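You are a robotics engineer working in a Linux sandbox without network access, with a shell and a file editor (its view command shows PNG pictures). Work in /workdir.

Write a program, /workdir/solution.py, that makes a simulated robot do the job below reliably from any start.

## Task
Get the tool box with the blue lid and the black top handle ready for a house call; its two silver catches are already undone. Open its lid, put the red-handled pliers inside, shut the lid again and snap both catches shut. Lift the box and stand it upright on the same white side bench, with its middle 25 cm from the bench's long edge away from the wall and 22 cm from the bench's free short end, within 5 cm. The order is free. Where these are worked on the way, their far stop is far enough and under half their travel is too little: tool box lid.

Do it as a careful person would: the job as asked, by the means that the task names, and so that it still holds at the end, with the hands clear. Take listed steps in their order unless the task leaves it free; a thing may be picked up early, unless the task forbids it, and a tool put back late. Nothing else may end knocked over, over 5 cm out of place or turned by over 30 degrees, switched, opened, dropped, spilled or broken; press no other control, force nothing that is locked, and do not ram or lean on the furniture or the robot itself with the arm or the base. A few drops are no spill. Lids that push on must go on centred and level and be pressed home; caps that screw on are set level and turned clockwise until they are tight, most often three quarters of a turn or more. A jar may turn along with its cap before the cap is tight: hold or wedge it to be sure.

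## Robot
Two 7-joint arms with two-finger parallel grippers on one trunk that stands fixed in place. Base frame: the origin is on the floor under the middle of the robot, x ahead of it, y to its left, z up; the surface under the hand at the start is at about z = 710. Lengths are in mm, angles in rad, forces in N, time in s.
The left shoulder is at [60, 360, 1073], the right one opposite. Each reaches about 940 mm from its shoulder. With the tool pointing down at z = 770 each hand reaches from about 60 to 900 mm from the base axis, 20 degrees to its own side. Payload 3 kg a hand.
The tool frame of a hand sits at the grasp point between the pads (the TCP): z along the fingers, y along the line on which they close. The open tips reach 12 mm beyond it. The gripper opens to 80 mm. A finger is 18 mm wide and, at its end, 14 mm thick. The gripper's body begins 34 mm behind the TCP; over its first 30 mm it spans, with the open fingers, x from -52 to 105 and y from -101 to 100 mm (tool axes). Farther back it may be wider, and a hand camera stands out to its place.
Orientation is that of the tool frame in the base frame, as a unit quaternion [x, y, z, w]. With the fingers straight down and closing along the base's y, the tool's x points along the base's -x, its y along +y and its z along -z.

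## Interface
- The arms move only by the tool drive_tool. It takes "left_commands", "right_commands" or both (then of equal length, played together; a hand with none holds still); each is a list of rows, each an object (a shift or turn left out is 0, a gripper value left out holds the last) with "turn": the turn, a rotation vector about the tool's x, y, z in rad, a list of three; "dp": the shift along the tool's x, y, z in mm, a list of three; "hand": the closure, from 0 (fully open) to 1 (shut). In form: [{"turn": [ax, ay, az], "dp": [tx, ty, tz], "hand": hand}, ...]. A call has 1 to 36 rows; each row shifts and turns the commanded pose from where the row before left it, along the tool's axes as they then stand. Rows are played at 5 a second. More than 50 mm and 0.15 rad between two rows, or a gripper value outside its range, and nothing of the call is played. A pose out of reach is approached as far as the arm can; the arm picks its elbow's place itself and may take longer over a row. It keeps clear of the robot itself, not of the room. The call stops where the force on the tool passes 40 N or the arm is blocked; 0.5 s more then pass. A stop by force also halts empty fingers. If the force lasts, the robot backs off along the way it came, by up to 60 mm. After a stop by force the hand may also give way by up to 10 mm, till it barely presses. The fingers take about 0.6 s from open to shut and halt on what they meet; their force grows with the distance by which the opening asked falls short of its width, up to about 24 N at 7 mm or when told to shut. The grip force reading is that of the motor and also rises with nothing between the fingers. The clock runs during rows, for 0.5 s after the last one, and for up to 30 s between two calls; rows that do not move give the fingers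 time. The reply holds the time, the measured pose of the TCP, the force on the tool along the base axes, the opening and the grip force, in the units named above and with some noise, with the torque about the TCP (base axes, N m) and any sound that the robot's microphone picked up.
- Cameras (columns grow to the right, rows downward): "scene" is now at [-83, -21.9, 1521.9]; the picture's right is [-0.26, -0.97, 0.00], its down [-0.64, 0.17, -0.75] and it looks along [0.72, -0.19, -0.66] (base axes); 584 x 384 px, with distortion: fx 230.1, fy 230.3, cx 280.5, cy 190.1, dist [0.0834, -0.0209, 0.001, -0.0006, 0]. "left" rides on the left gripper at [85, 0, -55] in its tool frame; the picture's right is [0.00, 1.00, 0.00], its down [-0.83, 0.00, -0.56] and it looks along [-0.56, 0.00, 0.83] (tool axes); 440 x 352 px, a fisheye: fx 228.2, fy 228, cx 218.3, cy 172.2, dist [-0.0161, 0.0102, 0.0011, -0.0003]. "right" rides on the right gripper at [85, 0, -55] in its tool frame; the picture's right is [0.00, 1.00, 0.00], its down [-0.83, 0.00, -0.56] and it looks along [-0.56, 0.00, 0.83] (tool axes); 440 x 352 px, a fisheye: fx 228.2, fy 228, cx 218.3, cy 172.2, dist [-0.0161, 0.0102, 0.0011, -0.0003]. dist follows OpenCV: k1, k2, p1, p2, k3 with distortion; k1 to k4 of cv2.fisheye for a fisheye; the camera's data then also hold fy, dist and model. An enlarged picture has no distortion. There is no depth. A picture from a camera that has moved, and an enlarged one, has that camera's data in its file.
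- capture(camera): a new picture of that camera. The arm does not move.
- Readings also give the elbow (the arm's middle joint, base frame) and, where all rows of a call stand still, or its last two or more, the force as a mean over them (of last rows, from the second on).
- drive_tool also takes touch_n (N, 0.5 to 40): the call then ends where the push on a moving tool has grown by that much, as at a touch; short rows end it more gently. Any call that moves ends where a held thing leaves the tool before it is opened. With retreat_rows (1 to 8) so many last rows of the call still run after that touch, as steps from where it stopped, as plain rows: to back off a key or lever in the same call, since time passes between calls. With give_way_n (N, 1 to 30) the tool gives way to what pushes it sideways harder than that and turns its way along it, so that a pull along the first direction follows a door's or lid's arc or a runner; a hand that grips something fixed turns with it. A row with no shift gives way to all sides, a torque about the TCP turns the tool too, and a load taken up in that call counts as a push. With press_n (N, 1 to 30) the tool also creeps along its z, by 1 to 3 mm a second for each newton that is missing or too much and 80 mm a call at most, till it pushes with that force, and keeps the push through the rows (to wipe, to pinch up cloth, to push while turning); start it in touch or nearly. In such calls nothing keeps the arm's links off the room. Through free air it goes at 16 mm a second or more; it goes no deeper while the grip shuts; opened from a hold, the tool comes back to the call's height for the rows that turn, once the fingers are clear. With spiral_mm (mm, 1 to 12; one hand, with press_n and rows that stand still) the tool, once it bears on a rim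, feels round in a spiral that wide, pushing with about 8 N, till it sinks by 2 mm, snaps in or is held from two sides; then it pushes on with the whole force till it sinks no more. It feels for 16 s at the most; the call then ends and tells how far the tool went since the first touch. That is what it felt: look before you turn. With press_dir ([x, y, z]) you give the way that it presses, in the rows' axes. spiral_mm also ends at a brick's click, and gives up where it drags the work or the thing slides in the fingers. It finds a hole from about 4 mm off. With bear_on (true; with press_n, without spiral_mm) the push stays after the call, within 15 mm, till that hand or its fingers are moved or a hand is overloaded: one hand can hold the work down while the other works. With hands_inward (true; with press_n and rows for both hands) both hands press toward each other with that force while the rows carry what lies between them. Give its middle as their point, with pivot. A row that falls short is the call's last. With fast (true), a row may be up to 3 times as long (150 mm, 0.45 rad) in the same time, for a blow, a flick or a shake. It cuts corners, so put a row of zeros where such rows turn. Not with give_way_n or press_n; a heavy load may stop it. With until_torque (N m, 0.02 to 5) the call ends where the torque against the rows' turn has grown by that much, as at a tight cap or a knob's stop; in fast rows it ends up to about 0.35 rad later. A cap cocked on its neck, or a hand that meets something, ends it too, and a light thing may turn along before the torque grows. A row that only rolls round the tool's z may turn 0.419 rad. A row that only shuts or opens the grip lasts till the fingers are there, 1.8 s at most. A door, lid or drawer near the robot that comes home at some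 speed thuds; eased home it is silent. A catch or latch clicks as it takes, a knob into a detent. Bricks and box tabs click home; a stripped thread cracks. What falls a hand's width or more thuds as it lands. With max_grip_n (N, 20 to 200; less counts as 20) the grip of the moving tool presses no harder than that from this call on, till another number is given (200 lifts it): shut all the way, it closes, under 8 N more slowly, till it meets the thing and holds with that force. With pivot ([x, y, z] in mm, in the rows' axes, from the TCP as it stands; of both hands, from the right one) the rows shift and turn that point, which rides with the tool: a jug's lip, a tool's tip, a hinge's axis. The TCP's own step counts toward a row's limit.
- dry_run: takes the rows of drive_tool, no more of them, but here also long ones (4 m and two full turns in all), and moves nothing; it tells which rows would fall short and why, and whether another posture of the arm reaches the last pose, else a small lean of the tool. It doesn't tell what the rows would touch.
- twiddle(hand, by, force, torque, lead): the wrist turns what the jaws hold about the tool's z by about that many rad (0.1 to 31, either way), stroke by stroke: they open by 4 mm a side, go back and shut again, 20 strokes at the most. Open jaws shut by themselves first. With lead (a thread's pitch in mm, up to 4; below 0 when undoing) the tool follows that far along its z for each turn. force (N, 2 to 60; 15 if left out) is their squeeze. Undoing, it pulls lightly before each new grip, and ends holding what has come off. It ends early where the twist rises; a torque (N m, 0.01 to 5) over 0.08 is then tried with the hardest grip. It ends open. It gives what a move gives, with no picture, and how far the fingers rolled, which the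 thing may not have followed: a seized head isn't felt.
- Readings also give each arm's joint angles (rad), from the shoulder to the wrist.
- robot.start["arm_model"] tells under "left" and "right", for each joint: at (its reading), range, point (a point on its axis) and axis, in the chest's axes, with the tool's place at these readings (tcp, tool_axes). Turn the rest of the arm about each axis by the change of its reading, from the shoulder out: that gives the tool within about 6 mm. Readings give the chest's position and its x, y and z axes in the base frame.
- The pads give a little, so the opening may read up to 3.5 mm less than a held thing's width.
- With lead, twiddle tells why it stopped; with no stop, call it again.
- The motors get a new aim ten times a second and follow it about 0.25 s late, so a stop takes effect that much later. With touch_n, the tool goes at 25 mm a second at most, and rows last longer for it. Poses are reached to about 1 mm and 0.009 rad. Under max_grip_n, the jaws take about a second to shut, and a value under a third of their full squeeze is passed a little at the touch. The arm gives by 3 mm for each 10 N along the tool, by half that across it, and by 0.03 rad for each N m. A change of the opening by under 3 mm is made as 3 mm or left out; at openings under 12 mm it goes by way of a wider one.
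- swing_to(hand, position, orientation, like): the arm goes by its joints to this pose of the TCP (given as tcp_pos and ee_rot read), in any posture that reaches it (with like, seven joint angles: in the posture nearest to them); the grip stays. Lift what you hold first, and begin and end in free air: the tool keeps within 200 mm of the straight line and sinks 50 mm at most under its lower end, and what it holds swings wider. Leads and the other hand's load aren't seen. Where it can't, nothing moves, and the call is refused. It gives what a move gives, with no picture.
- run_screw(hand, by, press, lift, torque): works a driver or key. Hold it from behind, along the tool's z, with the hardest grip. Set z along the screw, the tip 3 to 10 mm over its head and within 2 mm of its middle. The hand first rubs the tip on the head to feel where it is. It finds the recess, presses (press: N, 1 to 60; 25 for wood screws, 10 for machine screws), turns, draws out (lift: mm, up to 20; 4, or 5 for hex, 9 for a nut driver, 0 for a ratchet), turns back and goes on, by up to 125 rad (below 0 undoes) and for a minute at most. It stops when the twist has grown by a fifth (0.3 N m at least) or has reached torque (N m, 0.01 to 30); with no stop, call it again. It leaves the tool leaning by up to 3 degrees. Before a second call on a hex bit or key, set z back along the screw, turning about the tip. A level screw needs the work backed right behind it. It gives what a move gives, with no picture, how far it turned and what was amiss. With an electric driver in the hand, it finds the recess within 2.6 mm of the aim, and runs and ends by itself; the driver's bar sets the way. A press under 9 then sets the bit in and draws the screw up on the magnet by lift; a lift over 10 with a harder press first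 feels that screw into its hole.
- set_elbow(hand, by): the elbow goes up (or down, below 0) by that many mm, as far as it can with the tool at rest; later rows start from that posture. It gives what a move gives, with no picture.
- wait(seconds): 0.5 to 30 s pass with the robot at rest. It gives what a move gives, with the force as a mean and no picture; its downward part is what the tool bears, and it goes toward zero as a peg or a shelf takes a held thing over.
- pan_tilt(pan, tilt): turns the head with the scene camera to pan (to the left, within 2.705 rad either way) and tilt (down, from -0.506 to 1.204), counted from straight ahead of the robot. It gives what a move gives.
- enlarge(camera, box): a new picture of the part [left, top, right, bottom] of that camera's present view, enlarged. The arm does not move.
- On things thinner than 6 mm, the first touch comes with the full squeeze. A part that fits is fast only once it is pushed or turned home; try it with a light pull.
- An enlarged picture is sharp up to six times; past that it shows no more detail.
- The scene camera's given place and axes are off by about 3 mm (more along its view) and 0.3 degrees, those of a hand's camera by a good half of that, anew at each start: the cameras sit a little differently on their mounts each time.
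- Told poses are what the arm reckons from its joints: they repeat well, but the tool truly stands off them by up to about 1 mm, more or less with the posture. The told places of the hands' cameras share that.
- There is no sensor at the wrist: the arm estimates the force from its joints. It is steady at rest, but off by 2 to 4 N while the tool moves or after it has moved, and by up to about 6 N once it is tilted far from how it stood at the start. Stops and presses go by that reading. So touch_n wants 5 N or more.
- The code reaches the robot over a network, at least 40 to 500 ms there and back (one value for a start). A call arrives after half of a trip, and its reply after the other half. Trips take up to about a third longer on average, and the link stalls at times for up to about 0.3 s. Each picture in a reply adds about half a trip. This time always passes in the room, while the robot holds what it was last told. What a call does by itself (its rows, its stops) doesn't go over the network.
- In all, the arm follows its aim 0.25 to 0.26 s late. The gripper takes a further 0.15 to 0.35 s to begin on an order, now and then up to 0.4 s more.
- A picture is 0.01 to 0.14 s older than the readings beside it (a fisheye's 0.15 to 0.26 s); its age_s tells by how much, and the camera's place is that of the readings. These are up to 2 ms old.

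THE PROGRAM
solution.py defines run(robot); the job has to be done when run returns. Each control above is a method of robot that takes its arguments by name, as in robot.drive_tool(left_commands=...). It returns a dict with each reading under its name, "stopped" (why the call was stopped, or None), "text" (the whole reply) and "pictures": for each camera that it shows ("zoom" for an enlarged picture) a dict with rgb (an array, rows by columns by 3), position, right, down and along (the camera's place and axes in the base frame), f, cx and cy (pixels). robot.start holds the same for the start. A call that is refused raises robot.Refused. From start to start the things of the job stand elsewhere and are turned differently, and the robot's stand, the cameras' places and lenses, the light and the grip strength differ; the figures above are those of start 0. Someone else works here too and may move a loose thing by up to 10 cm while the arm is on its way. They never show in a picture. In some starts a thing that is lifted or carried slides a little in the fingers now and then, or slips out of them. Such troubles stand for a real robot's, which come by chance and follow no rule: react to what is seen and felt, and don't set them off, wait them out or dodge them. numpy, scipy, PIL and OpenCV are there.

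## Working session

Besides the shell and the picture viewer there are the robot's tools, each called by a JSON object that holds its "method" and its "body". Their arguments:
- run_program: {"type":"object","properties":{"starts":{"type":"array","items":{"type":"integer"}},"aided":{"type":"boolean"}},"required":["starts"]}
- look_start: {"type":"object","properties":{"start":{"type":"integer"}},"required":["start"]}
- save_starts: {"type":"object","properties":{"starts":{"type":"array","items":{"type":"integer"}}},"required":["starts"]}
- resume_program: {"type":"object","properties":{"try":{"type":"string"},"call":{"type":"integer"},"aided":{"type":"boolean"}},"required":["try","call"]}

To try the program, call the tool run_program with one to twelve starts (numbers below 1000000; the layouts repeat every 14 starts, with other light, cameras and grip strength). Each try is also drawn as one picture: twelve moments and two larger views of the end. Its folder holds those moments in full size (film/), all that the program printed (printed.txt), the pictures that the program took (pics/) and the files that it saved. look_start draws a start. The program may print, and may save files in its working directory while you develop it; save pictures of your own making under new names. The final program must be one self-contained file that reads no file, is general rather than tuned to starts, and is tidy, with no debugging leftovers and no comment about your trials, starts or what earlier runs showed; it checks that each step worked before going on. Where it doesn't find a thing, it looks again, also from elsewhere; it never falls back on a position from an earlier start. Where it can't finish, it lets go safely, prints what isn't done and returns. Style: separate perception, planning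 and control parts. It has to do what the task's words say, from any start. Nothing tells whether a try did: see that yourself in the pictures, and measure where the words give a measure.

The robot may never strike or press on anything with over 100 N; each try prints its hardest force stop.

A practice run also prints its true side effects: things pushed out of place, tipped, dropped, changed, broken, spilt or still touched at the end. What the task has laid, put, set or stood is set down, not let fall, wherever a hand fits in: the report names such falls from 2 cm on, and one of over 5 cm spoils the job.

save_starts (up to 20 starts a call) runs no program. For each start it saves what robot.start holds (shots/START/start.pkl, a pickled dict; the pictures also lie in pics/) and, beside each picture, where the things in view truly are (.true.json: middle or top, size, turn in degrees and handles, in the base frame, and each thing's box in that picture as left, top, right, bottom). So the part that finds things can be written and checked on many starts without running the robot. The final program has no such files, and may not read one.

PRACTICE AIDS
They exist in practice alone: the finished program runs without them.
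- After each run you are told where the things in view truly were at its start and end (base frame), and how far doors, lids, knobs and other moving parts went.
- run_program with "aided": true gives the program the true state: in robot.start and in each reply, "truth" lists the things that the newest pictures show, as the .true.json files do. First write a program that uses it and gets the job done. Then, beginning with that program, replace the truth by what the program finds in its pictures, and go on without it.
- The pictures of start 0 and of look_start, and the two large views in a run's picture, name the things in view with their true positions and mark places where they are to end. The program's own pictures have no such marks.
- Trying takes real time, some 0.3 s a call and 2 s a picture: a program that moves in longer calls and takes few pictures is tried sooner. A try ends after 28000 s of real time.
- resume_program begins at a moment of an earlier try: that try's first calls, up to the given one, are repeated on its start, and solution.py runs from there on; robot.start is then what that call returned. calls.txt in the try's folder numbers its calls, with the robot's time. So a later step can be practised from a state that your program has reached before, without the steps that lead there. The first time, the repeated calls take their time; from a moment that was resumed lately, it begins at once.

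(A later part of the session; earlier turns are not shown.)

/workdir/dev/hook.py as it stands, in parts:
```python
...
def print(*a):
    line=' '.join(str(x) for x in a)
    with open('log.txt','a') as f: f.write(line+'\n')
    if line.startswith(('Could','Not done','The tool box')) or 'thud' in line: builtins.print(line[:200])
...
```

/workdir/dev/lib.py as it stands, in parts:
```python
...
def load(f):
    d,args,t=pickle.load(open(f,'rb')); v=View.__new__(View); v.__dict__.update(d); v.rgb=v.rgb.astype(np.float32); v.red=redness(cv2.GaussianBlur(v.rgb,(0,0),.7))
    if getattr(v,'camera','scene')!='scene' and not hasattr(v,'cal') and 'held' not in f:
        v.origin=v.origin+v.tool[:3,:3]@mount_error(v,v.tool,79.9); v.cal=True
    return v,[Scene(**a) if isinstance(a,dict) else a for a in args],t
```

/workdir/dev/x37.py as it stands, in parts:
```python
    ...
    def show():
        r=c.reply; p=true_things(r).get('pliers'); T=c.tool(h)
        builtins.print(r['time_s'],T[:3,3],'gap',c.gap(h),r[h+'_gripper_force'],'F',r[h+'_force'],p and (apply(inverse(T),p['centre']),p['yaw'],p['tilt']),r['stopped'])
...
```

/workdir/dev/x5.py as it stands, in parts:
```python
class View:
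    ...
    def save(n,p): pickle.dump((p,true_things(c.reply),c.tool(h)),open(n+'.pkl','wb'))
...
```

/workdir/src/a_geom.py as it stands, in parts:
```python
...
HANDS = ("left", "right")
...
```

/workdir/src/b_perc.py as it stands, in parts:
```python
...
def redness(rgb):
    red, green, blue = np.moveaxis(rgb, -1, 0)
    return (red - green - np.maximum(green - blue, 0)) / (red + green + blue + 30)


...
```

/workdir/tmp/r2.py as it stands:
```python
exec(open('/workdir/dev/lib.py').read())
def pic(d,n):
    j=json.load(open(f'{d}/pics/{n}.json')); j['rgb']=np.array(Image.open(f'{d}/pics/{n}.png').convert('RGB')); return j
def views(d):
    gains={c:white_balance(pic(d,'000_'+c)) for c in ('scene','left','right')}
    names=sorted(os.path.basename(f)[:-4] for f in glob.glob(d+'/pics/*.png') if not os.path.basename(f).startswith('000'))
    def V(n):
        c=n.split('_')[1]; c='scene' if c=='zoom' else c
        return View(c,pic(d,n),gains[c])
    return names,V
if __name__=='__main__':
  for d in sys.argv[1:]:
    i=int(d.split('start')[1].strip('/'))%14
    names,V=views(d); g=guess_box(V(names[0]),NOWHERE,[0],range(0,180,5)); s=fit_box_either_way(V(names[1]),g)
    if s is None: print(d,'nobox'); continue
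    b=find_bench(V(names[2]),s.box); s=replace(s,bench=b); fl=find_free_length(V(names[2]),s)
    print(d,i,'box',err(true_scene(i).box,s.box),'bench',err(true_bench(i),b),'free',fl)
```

```bash
cd /workdir && python3 - <<'E'
from PIL import Image
d='runs/052_start249/pics/'
n=['014_zoom','020_left','039_zoom','045_left','067_zoom','074_left','084_left','089_left']
W=Image.new('RGB',(440*4,352*2))
for k,a in enumerate(n): W.paste(Image.open(d+a+'.png').resize((440,352)),(440*(k%4),352*(k//4)))
W.save('tmp/v.png')
E
cat mk.sh; cat dev/hook.py; for r in 244 245; do tail -42 runs/052_start$r/calls.txt | tr '\n' ';'; echo; done
```

```text
#!/bin/bash
cd /workdir
cat src/a_geom.py src/b_perc.py src/c_plan.py src/c_ways.py src/d_ctrl.py src/e_job.py > solution.py
if [ "$1" != final ]; then
python3 - <<'P'
s=open('solution.py').read()
for a,b in (("    return vary(numbers * (1, 1, 0, 1, 1))","    fit_box.last = numbers, (blue, crosswise)\n"),
            ("    return angle if best >","    fit_catch.last = best\n"),
            ("    return replace(scene, pliers=flat_pose(*pose[:2, 3]","    find_pliers.last = [round(float(fit[0]), 2) for fit in fits]\n"),
            ("    return inverse(tool) @ pose if","    find_held_pliers.last = [round(float(fit[0]), 2) for fit in fits]\n")):
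    assert s.count(a)==1,a
    s=s.replace(a,b+a)
open('solution.py','w').write(s)
P
cat dev/dbg.py dev/hook.py "$@" >> solution.py; fi
python3 -c "import ast;ast.parse(open('solution.py').read())"

# ---- dev hook: logs estimates against the truth, saves views
import os, builtins
def print(*a):
    line=' '.join(str(x) for x in a)
    with open('log.txt','a') as f: f.write(line+'\n')
    if line.startswith(('Could','Not done','The tool box')) or 'thud' in line: builtins.print(line[:200])
_LOG={'n':0,'truth':{},'i':None}
def _err(a,b):
    if b is None: return 'none'
    r=inverse(a)@b; return f"{r[0,3]:.1f},{r[1,3]:.1f},{heading(r):.1f}deg"
_call=Control.call
def call(self,name,**k):
    r=_call(self,name,**k); _LOG['truth'].update(true_things(r)); _LOG['c']=self
    extra=[l for l in r['text'].split('\n') if l.startswith(('stopped','heard')) or 'out of reach' in l]
    if extra: print(f"  [{r['time_s']:.0f}] {name}", [e[:110] for e in extra],{h[0]:r[h+'_finger_gap'] for h in HANDS})
    return r
Control.call=call
_view=Eyes.view
def view(self,camera,frame=None):
    v=_view(self,camera,frame); _LOG['n']+=1; v.n=_LOG['n']; v.camera=camera; v.cal=True; v.tool=self.control.tool(camera) if camera in HANDS else None
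    return v
Eyes.view=view
def _save(kind,v,*args):
    d=dict(v.__dict__); d['rgb']=v.rgb.astype(np.float16); d.pop('red')
    pickle.dump((d,[a.__dict__ if isinstance(a,Scene) else a for a in args],dict(_LOG['truth'])),open(f'{v.n:02d}_{kind}.pkl','wb'))
def _tb():
    t=_LOG['truth']; return true_box(t) if 'left tool box catch' in t and 'right tool box catch' in t else None
_fit_box=fit_box
def fit_box(v,sc,*a):
    r=_fit_box(v,sc,*a); _save('box',v,sc); t=_LOG['truth']; B=_tb()
    print(f" #{v.n} {v.camera} box {np.round(fit_box.last[1],2).tolist()} dz {fit_box.last[0][2]:.1f}",'FAIL' if not r else f"lid {r.lid:.1f}",'' if B is None else f"prior {_err(B,sc.box)} fit {_err(B,r.box if r else None)} true lid {t.get('tool box lid',{}).get('now')}")
    return r
_fit_catch=fit_catch
def fit_catch(v,sc,side):
    r=_fit_catch(v,sc,side); _save('catch',v,sc,side); t=_LOG['truth'].get(('left','right')[side>0]+' tool box catch',{})
    print(f" #{v.n} catch {side} {r and round(r,1)} q {fit_catch.last:.2f} true {t.get('now')}"); return r
_find_pliers=find_pliers
def find_pliers(v,*a):
    find_pliers.last=None; r=_find_pliers(v,*a); _save('pliers',v,*a); t=_LOG['truth']
    print(f" #{v.n} {v.camera} pliers {find_pliers.last}",_err(true_pliers(t),r.pliers if r else None) if 'pliers' in t else '', r and f"at {apply(inverse(r.box),r.pliers[:3,3])[:2]} {heading(inverse(r.box)@r.pliers):.0f} spread {r.spread:.0f}"); return r
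_find_held=find_held_pliers
def find_held_pliers(v,tool,load):
    find_held_pliers.last=None; r=_find_held(v,tool,load); _save('held',v,tool,load); t=_LOG['truth'].get('pliers',{})
    d=None if r is None else inverse(load)@r
    print(f" #{v.n} held {find_held_pliers.last}",None if d is None else (d[:3,3],np.degrees(rotation_between(np.eye(4),d))),'true tilt',t.get('tilt')); return r
_choose=Planner.choose
_goto=Job.go_to
def go_to(self,plan):
    if plan: print(f"[{self.control.reply['time_s']:.0f}] plan {plan.hand} {plan.cost:.1f}",[o for o in plan.option if not isinstance(o,np.ndarray)])
    return _goto(self,plan)
Job.go_to=go_to
_grip=Control.grip
def grip(self,h,g):
    r=_grip(self,h,g)
    if g==0: print(f"  gap {r} gf {self.reply[h+'_gripper_force']}")
    return r
Control.grip=grip

_pib=pliers_in_box
def pliers_in_box(v,sc):
    r=_pib(v,sc); _save('inbox',v,sc); print(f" #{v.n} in box {r}",_LOG['truth'].get('pliers')); return r
132 298.3 s drive_tool;133 300.1 s drive_tool;134 302.1 s drive_tool;135 304.2 s swing_to;136 306.1 s swing_to;137 308.1 s swing_to;138 309.4 s wait;139 309.8 s capture;140 312.1 s drive_tool;141 314.7 s drive_tool;142 316.9 s drive_tool;143 319.0 s drive_tool;144 320.8 s wait;145 322.9 s drive_tool;146 325.2 s drive_tool;147 326.9 s swing_to;148 328.8 s swing_to;149 330.4 s swing_to;150 332.1 s swing_to;151 333.4 s pan_tilt;152 334.7 s wait;153 335.1 s capture;154 335.6 s enlarge;155 338.2 s swing_to;156 339.9 s swing_to;157 342.6 s swing_to;158 344.4 s swing_to;159 345.8 s wait;160 346.1 s capture;161 349.2 s drive_tool;162 352.0 s drive_tool;163 354.6 s drive_tool;164 359.5 s drive_tool;165 364.1 s drive_tool;166 367.2 s drive_tool;167 369.6 s drive_tool;168 371.5 s swing_to;169 373.4 s swing_to;170 374.7 s pan_tilt;171 376.0 s wait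;172 376.3 s capture;173 376.8 s enlarge;
123 275.7 s drive_tool;124 277.6 s drive_tool;125 279.8 s swing_to;126 281.6 s swing_to;127 283.8 s swing_to;128 286.4 s swing_to;129 288.2 s swing_to;130 290.0 s swing_to;131 291.2 s wait;132 291.5 s capture;133 294.5 s drive_tool;134 297.1 s drive_tool;135 299.0 s drive_tool;136 301.0 s drive_tool;137 302.7 s wait;138 305.1 s drive_tool;139 307.2 s drive_tool;140 309.7 s swing_to;141 312.3 s swing_to;142 315.0 s swing_to;143 316.2 s pan_tilt;144 317.4 s wait;145 317.7 s capture;146 318.1 s enlarge;147 321.1 s swing_to;148 322.9 s swing_to;149 324.6 s swing_to;150 325.9 s wait;151 326.1 s capture;152 328.5 s drive_tool;153 331.1 s drive_tool;154 333.0 s drive_tool;155 338.1 s drive_tool;156 342.6 s drive_tool;157 346.6 s drive_tool;158 348.7 s drive_tool;159 350.9 s swing_to;160 352.9 s swing_to;161 354.2 s pan_tilt;162 355.4 s wait;163 355.6 s capture;164 356.1 s enlarge;
```

View /workdir/tmp/v.png

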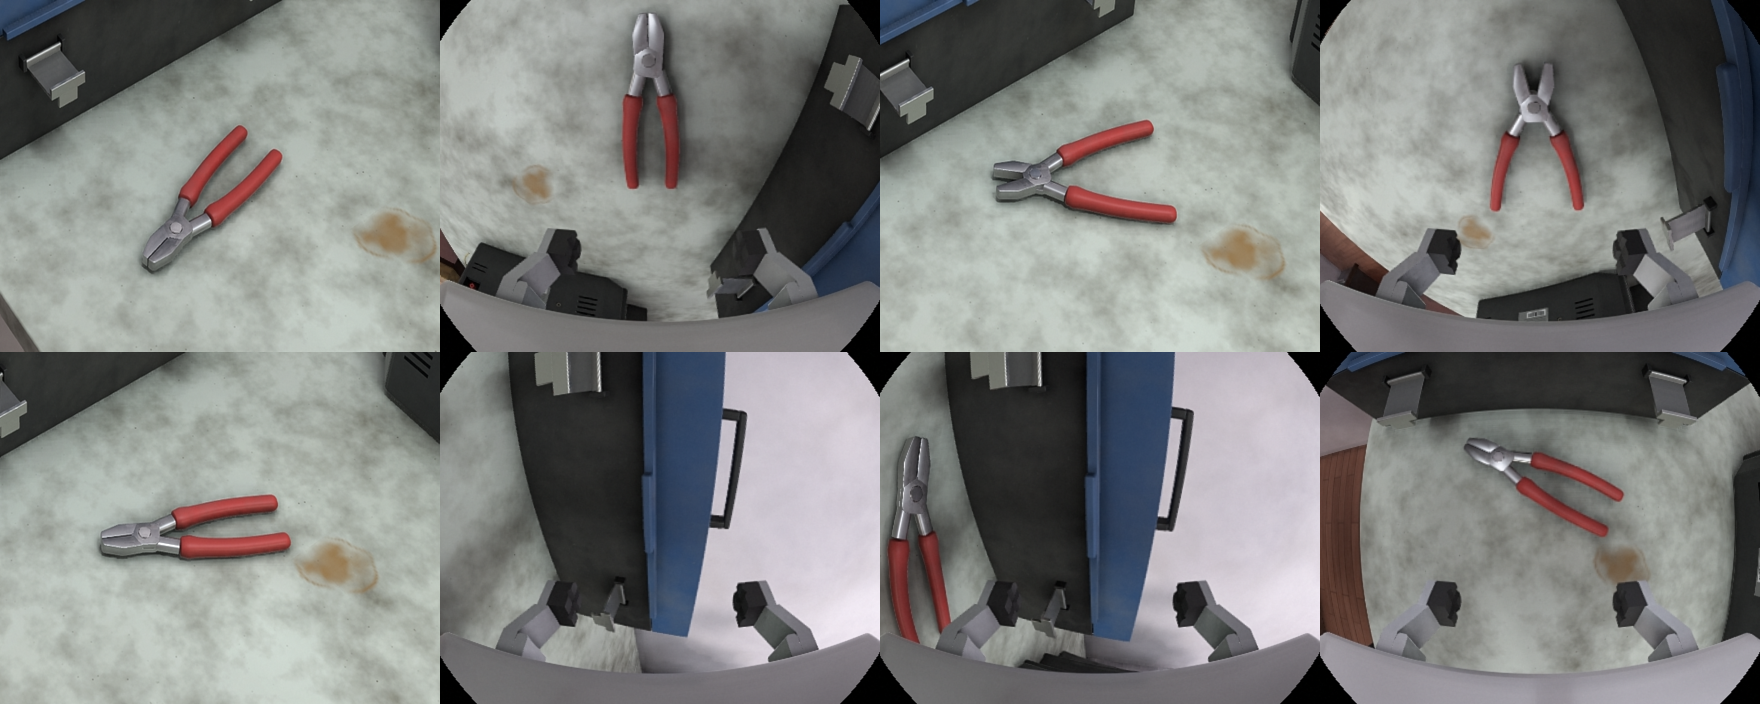

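```bash
cd /workdir && python3 - <<'E'
from PIL import Image
import glob
n=[]
for r in ('244','245'):
    f=sorted(glob.glob(f'runs/052_start{r}/pics/*.png')); f=[x for x in f if 'scene' not in x][-4:]; print(f); n+=f
W=Image.new('RGB',(440*4,352*2))
for k,a in enumerate(n): W.paste(Image.open(a).resize((440,352)),(440*(k%4),352*(k//4)))
W.save('tmp/v.png')
E
```

```text
['runs/052_start244/pics/169_right.png', 'runs/052_start244/pics/185_zoom.png', 'runs/052_start244/pics/191_right.png', 'runs/052_start244/pics/206_zoom.png']
['runs/052_start245/pics/160_left.png', 'runs/052_start245/pics/175_zoom.png', 'runs/052_start245/pics/180_left.png', 'runs/052_start245/pics/194_zoom.png']
```

View /workdir/tmp/v.png

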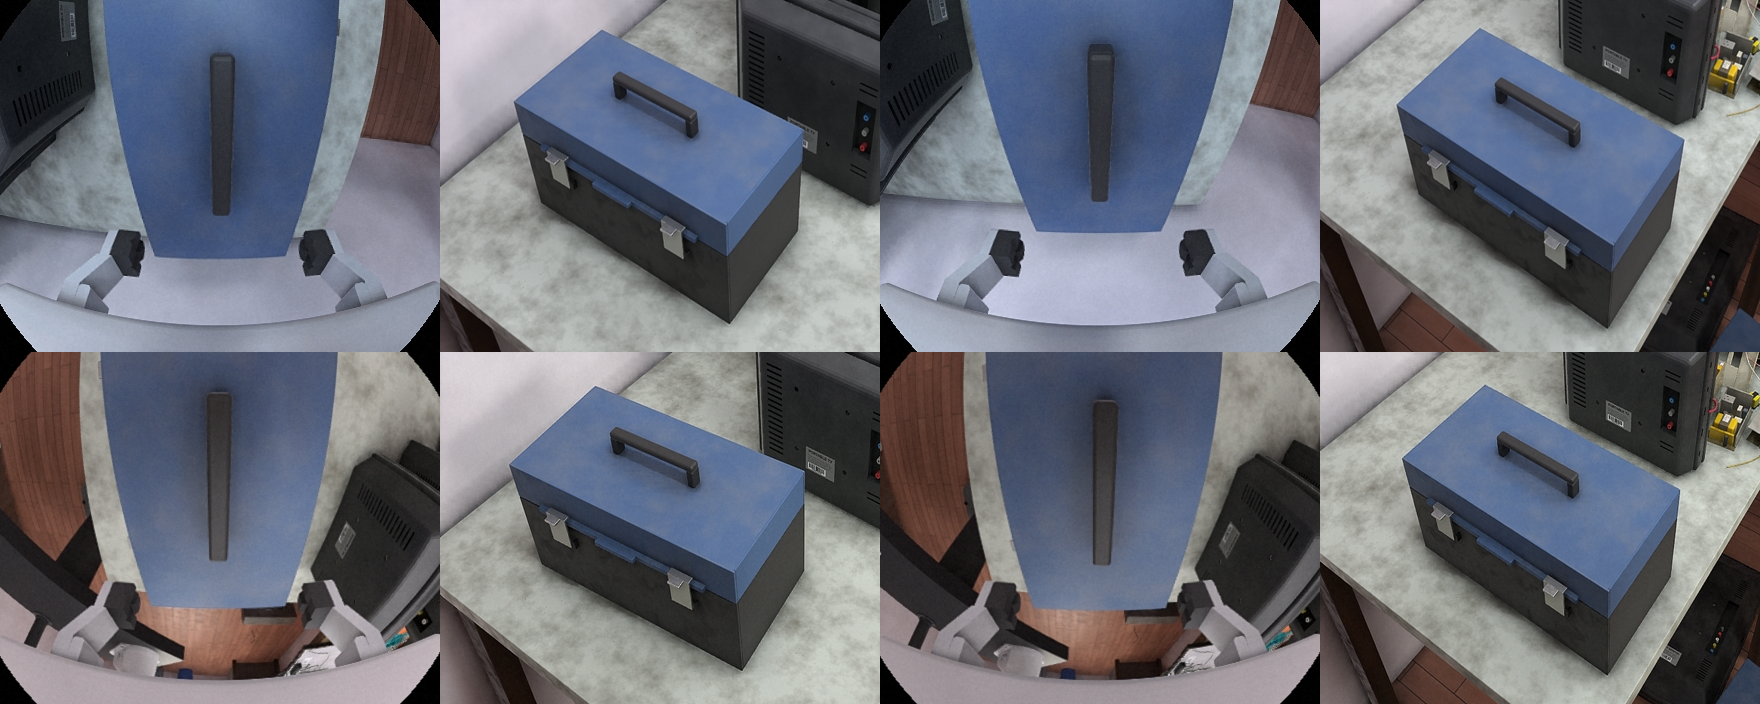

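```bash
cd /workdir && grep -l "carry the box" runs/*/printed.txt; grep -h "Could not carry" runs/*/printed.txt | sort | uniq -c; cat dev/x35.py; cat > dev/x40.py <<'E'

def run(robot):
    r=robot.start
    print0=builtins.print
    hand=min(HANDS,key=lambda h:r[h+'_finger_gap'])
    print0(hand,{k:r[k] for k in r if k.startswith(hand) and 'joint' not in k})
    for i in range(5):
        r=robot.drive_tool(**{hand+'_commands':[{'dp':[0,0,-7]},{},{},{}]})
        print0(r['stopped'],r[hand+'_tcp_pos'],r[hand+'_force'],r[hand+'_torque'],r[hand+'_finger_gap'],r[hand+'_gripper_force'])
    for i in range(4):
        r=robot.drive_tool(**{hand+'_commands':[{'dp':[0,13*(-1)**i,0]}]*3+[{},{},{}]})
        print0(r['stopped'],r[hand+'_tcp_pos'],r[hand+'_force'],r[hand+'_torque'],r[hand+'_finger_gap'],r[hand+'_gripper_force'])
E
./mk.sh dev/x40.py
```

```text
runs/022_start1/printed.txt
runs/023_start2/printed.txt
runs/034_start12/printed.txt
runs/036_start115/printed.txt
runs/036_start12/printed.txt
runs/043_start213/printed.txt
runs/045_start213/printed.txt
runs/046_start218/printed.txt
runs/046_start221/printed.txt
runs/052_start244/printed.txt
runs/052_start245/printed.txt
      1 Could not carry the box to its place: stopped in row 14 (left hand): the held thing left the tool; the commanded pose is now the measured one
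      1 Could not carry the box to its place: stopped in row 16 (right hand): the held thing left the tool; the commanded pose is now the measured one
      1 Could not carry the box to its place: stopped in row 6 (left hand): the held thing left the tool; the commanded pose is now the measured one
      1 Could not carry the box to its place: stopped in row 6 (right hand): the held thing left the tool; the commanded pose is now the measured one

_run=run
def run(robot):
    st=pickle.load(open('/workdir/shots/213/start.pkl','rb'))
    now=dict(robot.start); robot.start=st
    job=Job(robot); c=job.control; c.reply.update(now); c.aim={h:c.tool(h) for h in HANDS}
    job.scene=Scene(flat_pose(282.2,-71,-45),516,flat_pose(737,-20,136),lid=105)
    job.scene=replace(job.scene,box=flat_pose(737,-20,BOXH))
    job.recover()
    attempts=Counter()
    while steps := job.steps_left():
        name, step = steps[0]
        attempts[name] += 1
        if attempts[name] > 4 or name=='snap the left catch':
            print("Not done:", ", ".join(name for name, _ in steps)); return
        try: step()
        except Failed as failure:
            print(f"Could not {name}: {failure}")
            with suppress(Failed): job.recover()
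BOXH=135.7
```

{"method": "resume_program", "body": {"try": "052_start245", "call": 135}}

```text
start 245: the program ran to its end; ended at 316 s after 9 calls; force stops 0; side effects: tool box was let fall 2 cm into its place; picture: runs/053_start245/film.png
truly, at the start (base frame, mm): tool box lid middle [744.0, 55.0, 874.0], turned to -0.0 degrees (shut 0.0, open 105.0); pliers middle [446.0, 12.0, 718.0], turned -141.0 degrees; tool box middle [743.0, 55.0, 771.0], turned -128.0 degrees; left tool box catch middle [713.0, 222.0, 796.0], turned to 90.0 degrees (shut 0.0, open 90.0); right tool box catch middle [574.0, 46.0, 796.0], turned to 90.0 degrees (shut 0.0, open 90.0)
truly, at the end (base frame, mm): tool box lid middle [748.0, 48.0, 874.0], turned to -0.0 degrees (shut 0.0, open 105.0); pliers middle [724.0, 9.0, 722.0], turned -39.0 degrees; tool box middle [748.0, 48.0, 771.0], turned -128.0 degrees; left tool box catch middle [733.0, 202.0, 828.0], turned to 0.0 degrees (shut 0.0, open 90.0); right tool box catch middle [595.0, 25.0, 828.0], turned to 0.0 degrees (shut 0.0, open 90.0); portable television middle [866.0, -253.0, 835.0], turned -135.0 degrees; small black monitor middle [996.0, -281.0, 910.0], turned -135.0 degrees
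truly, parts that move: tool box lid turns from 0 (shut) to 105 (open) degrees: -0 at the start, -0 to 105 on the way, -0 at the end; left tool box catch turns from 0 (shut) to 90 (open) degrees: 90 at the start, -0 to 90 on the way, 0 at the end; right tool box catch turns from 0 (shut) to 90 (open) degrees: 90 at the start, -0 to 90 on the way, 0 at the end
left {'left_tcp_pos': [746.7, 41.0, 911.5], 'left_ee_rot': [0.898, 0.439, 0.002, -0.001], 'left_force': [-2.8, -3.2, -0.3], 'left_mean force': [-2.94, -3.09, -0.07], 'left_torque': [0.43, -0.44, -0.05], 'left_finger_gap': 18.0, 'left_gripper_force': 27.0, 'left_elbow': [327.1, 246.0, 1222.1]}
None [746.6, 41.2, 911.8] [-2.4, -3.2, -17.9] [0.37, -0.13, -0.1] 18.0 26.8
None [747.2, 41.5, 924.5] [-0.9, -0.7, -19.0] [0.0, -0.15, -0.15] 18.0 27.0
None [747.1, 40.6, 931.5] [-0.4, -2.3, -20.8] [0.18, -0.08, -0.08] 18.0 27.0
stopped in row 3 (left hand): the held thing left the tool; the commanded pose is now the measured one [747.1, 41.4, 942.1] [-1.7, -0.5, -1.7] [0.12, -0.21, 0.0] 0.0 21.1
None [747.4, 41.6, 947.8] [-0.5, -1.3, -0.9] [0.2, -0.09, 0.0] 0.0 21.1
None [778.6, 17.4, 947.7] [-1.7, -2.3, -0.6] [0.17, -0.13, -0.09] 0.0 21.2
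None [746.9, 42.0, 947.3] [-1.1, -2.6, -0.8] [0.49, -0.15, -0.08] 0.0 20.9
None [777.8, 17.8, 948.3] [-0.8, -2.9, -1.2] [0.18, -0.02, 0.01] 0.0 21.3
None [747.2, 41.7, 947.5] [-1.5, -1.4, -0.7] [0.4, -0.17, 0.05] 0.0 20.6
```

```bash
cd /workdir && ./mk.sh final && python3 - <<'E'
from PIL import Image
W=Image.new('RGB',(1280,1200))
for k,r in enumerate(('240','242')): W.paste(Image.open(f'runs/052_start{r}/film.png').crop((0,0,1280,600)),(0,600*k))
W.save('tmp/v.png')
E
```

```text
(no output)
```

View /workdir/tmp/v.png

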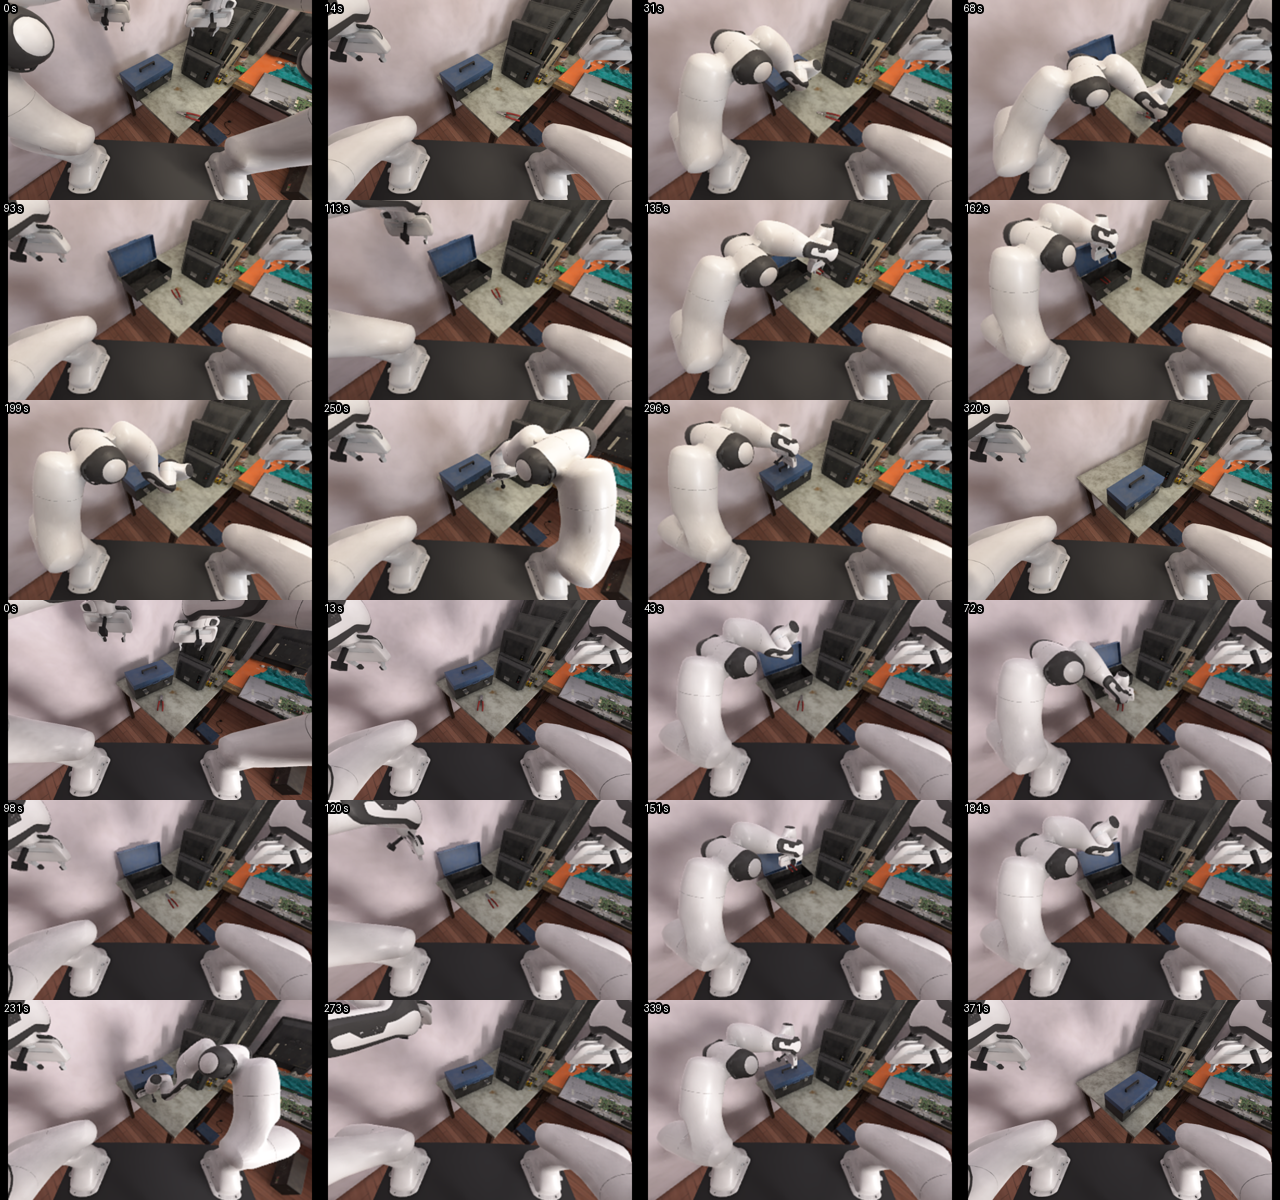

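{"method": "run_program", "body": {"starts": [246,247,248,250,251,252,253]}}

```text
start 246: the program ran to its end; ended at 376 s after 179 calls; force stops 0; side effects: none; picture: runs/054_start246/film.png
truly, at the start (base frame, mm): tool box lid middle [839.0, 160.0, 874.0], turned to -0.0 degrees (shut 0.0, open 105.0); pliers middle [590.0, 117.0, 718.0], turned 90.0 degrees; tool box middle [838.0, 159.0, 771.0], turned -45.0 degrees; left tool box catch middle [669.0, 149.0, 796.0], turned to 90.0 degrees (shut 0.0, open 90.0); right tool box catch middle [828.0, -10.0, 796.0], turned to 90.0 degrees (shut 0.0, open 90.0); white side bench top [601.0, -35.0, 710.0], turned -135.0 degrees
truly, at the end (base frame, mm): tool box lid middle [568.0, -91.0, 874.0], turned to -0.0 degrees (shut 0.0, open 105.0); tool box middle [567.0, -91.0, 771.0], turned -46.0 degrees; left tool box catch middle [413.0, -85.0, 828.0], turned to 0.0 degrees (shut 0.0, open 90.0); right tool box catch middle [569.0, -245.0, 828.0], turned to 0.0 degrees (shut 0.0, open 90.0); white side bench top [601.0, -35.0, 710.0], turned -135.0 degrees
truly, parts that move: tool box lid turns from 0 (shut) to 105 (open) degrees: -0 at the start, -0 to 105 on the way, -0 at the end; left tool box catch turns from 0 (shut) to 90 (open) degrees: 90 at the start, -0 to 90 on the way, 0 at the end; right tool box catch turns from 0 (shut) to 90 (open) degrees: 90 at the start, -0 to 90 on the way, 0 at the end
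The tool box is packed, latched and in its place.

start 247: the program ran to its end; ended at 297 s after 144 calls; force stops 0; side effects: none; picture: runs/054_start247/film.png
truly, at the start (base frame, mm): tool box lid middle [745.0, 93.0, 874.0], turned to -0.0 degrees (shut 0.0, open 105.0); pliers middle [473.0, -192.0, 718.0], turned -104.0 degrees; tool box middle [745.0, 94.0, 771.0], turned -146.0 degrees; left tool box catch middle [766.0, 262.0, 796.0], turned to 90.0 degrees (shut 0.0, open 90.0); right tool box catch middle [581.0, 136.0, 796.0], turned to 90.0 degrees (shut 0.0, open 90.0); white side bench top [601.0, -35.0, 710.0], turned -135.0 degrees; portable television middle [830.0, -288.0, 835.0], turned -135.0 degrees; small black monitor middle [960.0, -317.0, 910.0], turned -135.0 degrees
truly, at the end (base frame, mm): tool box lid middle [574.0, -84.0, 874.0], turned to -0.0 degrees (shut 0.0, open 105.0); tool box middle [574.0, -83.0, 771.0], turned -135.0 degrees; left tool box catch middle [577.0, 71.0, 828.0], turned to 0.0 degrees (shut 0.0, open 90.0); right tool box catch middle [420.0, -88.0, 828.0], turned to 0.0 degrees (shut 0.0, open 90.0)
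truly, parts that move: tool box lid turns from 0 (shut) to 105 (open) degrees: -0 at the start, -0 to 105 on the way, -0 at the end; left tool box catch turns from 0 (shut) to 90 (open) degrees: 90 at the start, -0 to 90 on the way, 0 at the end; right tool box catch turns from 0 (shut) to 90 (open) degrees: 90 at the start, -0 to 90 on the way, 0 at the end
Could not put the pliers in: stopped in row 5 (right hand): the held thing left the tool; the commanded pose is now the measured one
The tool box is packed, latched and in its place.

start 248: the program ran to its end; ended at 302 s after 152 calls; force stops 0; side effects: none; picture: runs/054_start248/film.png
truly, at the start (base frame, mm): tool box lid middle [823.0, 144.0, 874.0], turned to -0.0 degrees (shut 0.0, open 105.0); pliers middle [402.0, -55.0, 718.0], turned 41.0 degrees; tool box middle [822.0, 143.0, 771.0], turned -45.0 degrees; left tool box catch middle [653.0, 133.0, 796.0], turned to 90.0 degrees (shut 0.0, open 90.0); right tool box catch middle [811.0, -26.0, 796.0], turned to 90.0 degrees (shut 0.0, open 90.0); white side bench top [601.0, -35.0, 710.0], turned -135.0 degrees; portable television middle [830.0, -288.0, 835.0], turned -135.0 degrees
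truly, at the end (base frame, mm): tool box lid middle [579.0, -87.0, 874.0], turned to -0.0 degrees (shut 0.0, open 105.0); tool box middle [578.0, -88.0, 771.0], turned -45.0 degrees; left tool box catch middle [424.0, -83.0, 828.0], turned to 0.0 degrees (shut 0.0, open 90.0); right tool box catch middle [581.0, -242.0, 828.0], turned to 0.0 degrees (shut 0.0, open 90.0); white side bench top [601.0, -35.0, 710.0], turned -135.0 degrees
truly, parts that move: tool box lid turns from 0 (shut) to 105 (open) degrees: -0 at the start, -0 to 105 on the way, -0 at the end; left tool box catch turns from 0 (shut) to 90 (open) degrees: 90 at the start, -0 to 90 on the way, 0 at the end; right tool box catch turns from 0 (shut) to 90 (open) degrees: 90 at the start, 0 to 90 on the way, 0 at the end
The tool box is packed, latched and in its place.

start 250: the program ran to its end; ended at 318 s after 138 calls; force stops 0; side effects: none; picture: runs/054_start250/film.png
truly, at the start (base frame, mm): tool box lid middle [818.0, 25.0, 874.0], turned to -0.0 degrees (shut 0.0, open 105.0); pliers middle [352.0, -116.0, 718.0], turned 114.0 degrees; tool box middle [817.0, 26.0, 771.0], turned -121.0 degrees; left tool box catch middle [766.0, 187.0, 796.0], turned to 90.0 degrees (shut 0.0, open 90.0); right tool box catch middle [651.0, -5.0, 796.0], turned to 90.0 degrees (shut 0.0, open 90.0); white side bench top [566.0, -71.0, 710.0], turned -135.0 degrees
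truly, at the end (base frame, mm): tool box lid middle [552.0, -125.0, 874.0], turned to -0.0 degrees (shut 0.0, open 105.0); tool box middle [552.0, -124.0, 771.0], turned -135.0 degrees; left tool box catch middle [556.0, 30.0, 828.0], turned to 0.0 degrees (shut 0.0, open 90.0); right tool box catch middle [397.0, -128.0, 828.0], turned to 0.0 degrees (shut 0.0, open 90.0)
truly, parts that move: tool box lid turns from 0 (shut) to 105 (open) degrees: -0 at the start, -0 to 105 on the way, -0 at the end; left tool box catch turns from 0 (shut) to 90 (open) degrees: 90 at the start, -0 to 90 on the way, 0 at the end; right tool box catch turns from 0 (shut) to 90 (open) degrees: 90 at the start, -0 to 90 on the way, 0 at the end
The tool box is packed, latched and in its place.

start 251: the program ran to its end; ended at 316 s after 135 calls; force stops 0; side effects: none; picture: runs/054_start251/film.png
truly, at the start (base frame, mm): tool box lid middle [767.0, 105.0, 874.0], turned to -0.0 degrees (shut 0.0, open 105.0); pliers middle [527.0, -210.0, 718.0], turned -150.0 degrees; tool box middle [766.0, 104.0, 771.0], turned -33.0 degrees; left tool box catch middle [603.0, 59.0, 796.0], turned to 90.0 degrees (shut 0.0, open 90.0); right tool box catch middle [791.0, -63.0, 796.0], turned to 90.0 degrees (shut 0.0, open 90.0); white side bench top [636.0, -71.0, 710.0], turned -135.0 degrees; portable television middle [865.0, -324.0, 835.0], turned -135.0 degrees
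truly, at the end (base frame, mm): tool box lid middle [616.0, -121.0, 874.0], turned to -0.0 degrees (shut 0.0, open 105.0); tool box middle [616.0, -121.0, 771.0], turned -45.0 degrees; left tool box catch middle [462.0, -116.0, 828.0], turned to 0.0 degrees (shut 0.0, open 90.0); right tool box catch middle [619.0, -276.0, 828.0], turned to 0.0 degrees (shut 0.0, open 90.0); white side bench top [636.0, -71.0, 710.0], turned -135.0 degrees
truly, parts that move: tool box lid turns from 0 (shut) to 105 (open) degrees: -0 at the start, -0 to 105 on the way, -0 at the end; left tool box catch turns from 0 (shut) to 90 (open) degrees: 90 at the start, -0 to 90 on the way, 0 at the end; right tool box catch turns from 0 (shut) to 90 (open) degrees: 90 at the start, -0 to 90 on the way, 0 at the end
The tool box is packed, latched and in its place.

start 252: the program ran to its end; ended at 366 s after 173 calls; force stops 0; side effects: none; picture: runs/054_start252/film.png
truly, at the start (base frame, mm): tool box lid middle [670.0, 80.0, 874.0], turned to -0.0 degrees (shut 0.0, open 105.0); pliers middle [594.0, -231.0, 718.0], turned 126.0 degrees; tool box middle [669.0, 80.0, 771.0], turned -133.0 degrees; left tool box catch middle [651.0, 249.0, 796.0], turned to 90.0 degrees (shut 0.0, open 90.0); right tool box catch middle [500.0, 84.0, 796.0], turned to 90.0 degrees (shut 0.0, open 90.0)
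truly, at the end (base frame, mm): tool box lid middle [583.0, -76.0, 874.0], turned to -0.0 degrees (shut 0.0, open 105.0); tool box middle [583.0, -76.0, 771.0], turned -135.0 degrees; left tool box catch middle [588.0, 78.0, 828.0], turned to 0.0 degrees (shut 0.0, open 90.0); right tool box catch middle [428.0, -79.0, 828.0], turned to 0.0 degrees (shut 0.0, open 90.0)
truly, parts that move: tool box lid turns from 0 (shut) to 105 (open) degrees: -0 at the start, -0 to 105 on the way, -0 at the end; left tool box catch turns from 0 (shut) to 90 (open) degrees: 90 at the start, -0 to 90 on the way, 0 at the end; right tool box catch turns from 0 (shut) to 90 (open) degrees: 90 at the start, -0 to 90 on the way, 0 at the end
Could not put the pliers in: the jaws missed their hold
The tool box is packed, latched and in its place.

start 253: the program ran to its end; ended at 310 s after 139 calls; force stops 0; side effects: none; picture: runs/054_start253/film.png
truly, at the start (base frame, mm): tool box lid middle [823.0, 73.0, 874.0], turned to -0.0 degrees (shut 0.0, open 105.0); pliers middle [463.0, -81.0, 718.0], turned 52.0 degrees; tool box middle [822.0, 72.0, 771.0], turned -45.0 degrees; left tool box catch middle [653.0, 62.0, 796.0], turned to 90.0 degrees (shut 0.0, open 90.0); right tool box catch middle [811.0, -97.0, 796.0], turned to 90.0 degrees (shut 0.0, open 90.0); white side bench top [530.0, -177.0, 710.0], turned -135.0 degrees
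truly, at the end (base frame, mm): tool box lid middle [509.0, -233.0, 874.0], turned to -0.0 degrees (shut 0.0, open 105.0); tool box middle [509.0, -233.0, 771.0], turned -46.0 degrees; left tool box catch middle [354.0, -228.0, 828.0], turned to 0.0 degrees (shut 0.0, open 90.0); right tool box catch middle [511.0, -387.0, 828.0], turned to 0.0 degrees (shut 0.0, open 90.0); white side bench top [530.0, -177.0, 710.0], turned -135.0 degrees
truly, parts that move: tool box lid turns from 0 (shut) to 105 (open) degrees: -0 at the start, -0 to 105 on the way, -0 at the end; left tool box catch turns from 0 (shut) to 90 (open) degrees: 90 at the start, -0 to 90 on the way, 0 at the end; right tool box catch turns from 0 (shut) to 90 (open) degrees: 90 at the start, -0 to 90 on the way, 0 at the end
The tool box is packed, latched and in its place.
```

```bash
cd /workdir && cat > tmp/chk.py <<'E'
exec(open('/workdir/tmp/r2.py').read().split("if __name__")[0])
from PIL import ImageDraw
ims=[]
for d in sys.argv[1:]:
    fs=sorted(f for f in glob.glob(d+'/pics/*.png') if ('left' in f or 'right' in f) and '/000' not in f)
    last=None
    for k,f in enumerate(fs):
        j=json.load(open(f[:-4]+'.json')); a=np.array(Image.open(f).convert('RGB')).astype(float)
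        if j['position'][2]>950 and (redness(a)[40:260,120:320]>.2).sum()>250 and np.median(a[60:200,140:300])<70: last=k
    im=Image.open(fs[last if last is not None else 0]).convert('RGB').resize((330,264)); ImageDraw.Draw(im).text((4,4),d[-3:]+(' ?' if last is None else ''),fill=(255,255,0)); ims.append(np.array(im))
show(ims,5)
E
python3 tmp/chk.py runs/052_* runs/054_*; python3 - <<'E'
import numpy as np
G={0:(580,-85),6:(580,-85),8:(580,-85),9:(580,-85),10:(580,-85),11:(580,-85),1:(509,-226),2:(544,-120),4:(544,-120),12:(544,-120),3:(615,-49),7:(615,-49),5:(544,-49),13:(615,-120)}
E={249:(580,-81),240:(545,-125),241:(615,-46),242:(537,-127),243:(539,-51),244:(578,-79),245:(609,-44),246:(567,-91),247:(574,-83),248:(578,-88),250:(552,-124),251:(616,-121),252:(583,-76),253:(509,-233)}
print({s:round(float(np.hypot(*np.subtract(e,G[s%14])))) for s,e in E.items()})
E
```

```text
{249: 4, 240: 5, 241: 3, 242: 10, 243: 5, 244: 6, 245: 8, 246: 14, 247: 6, 248: 4, 250: 9, 251: 1, 252: 9, 253: 7}
```

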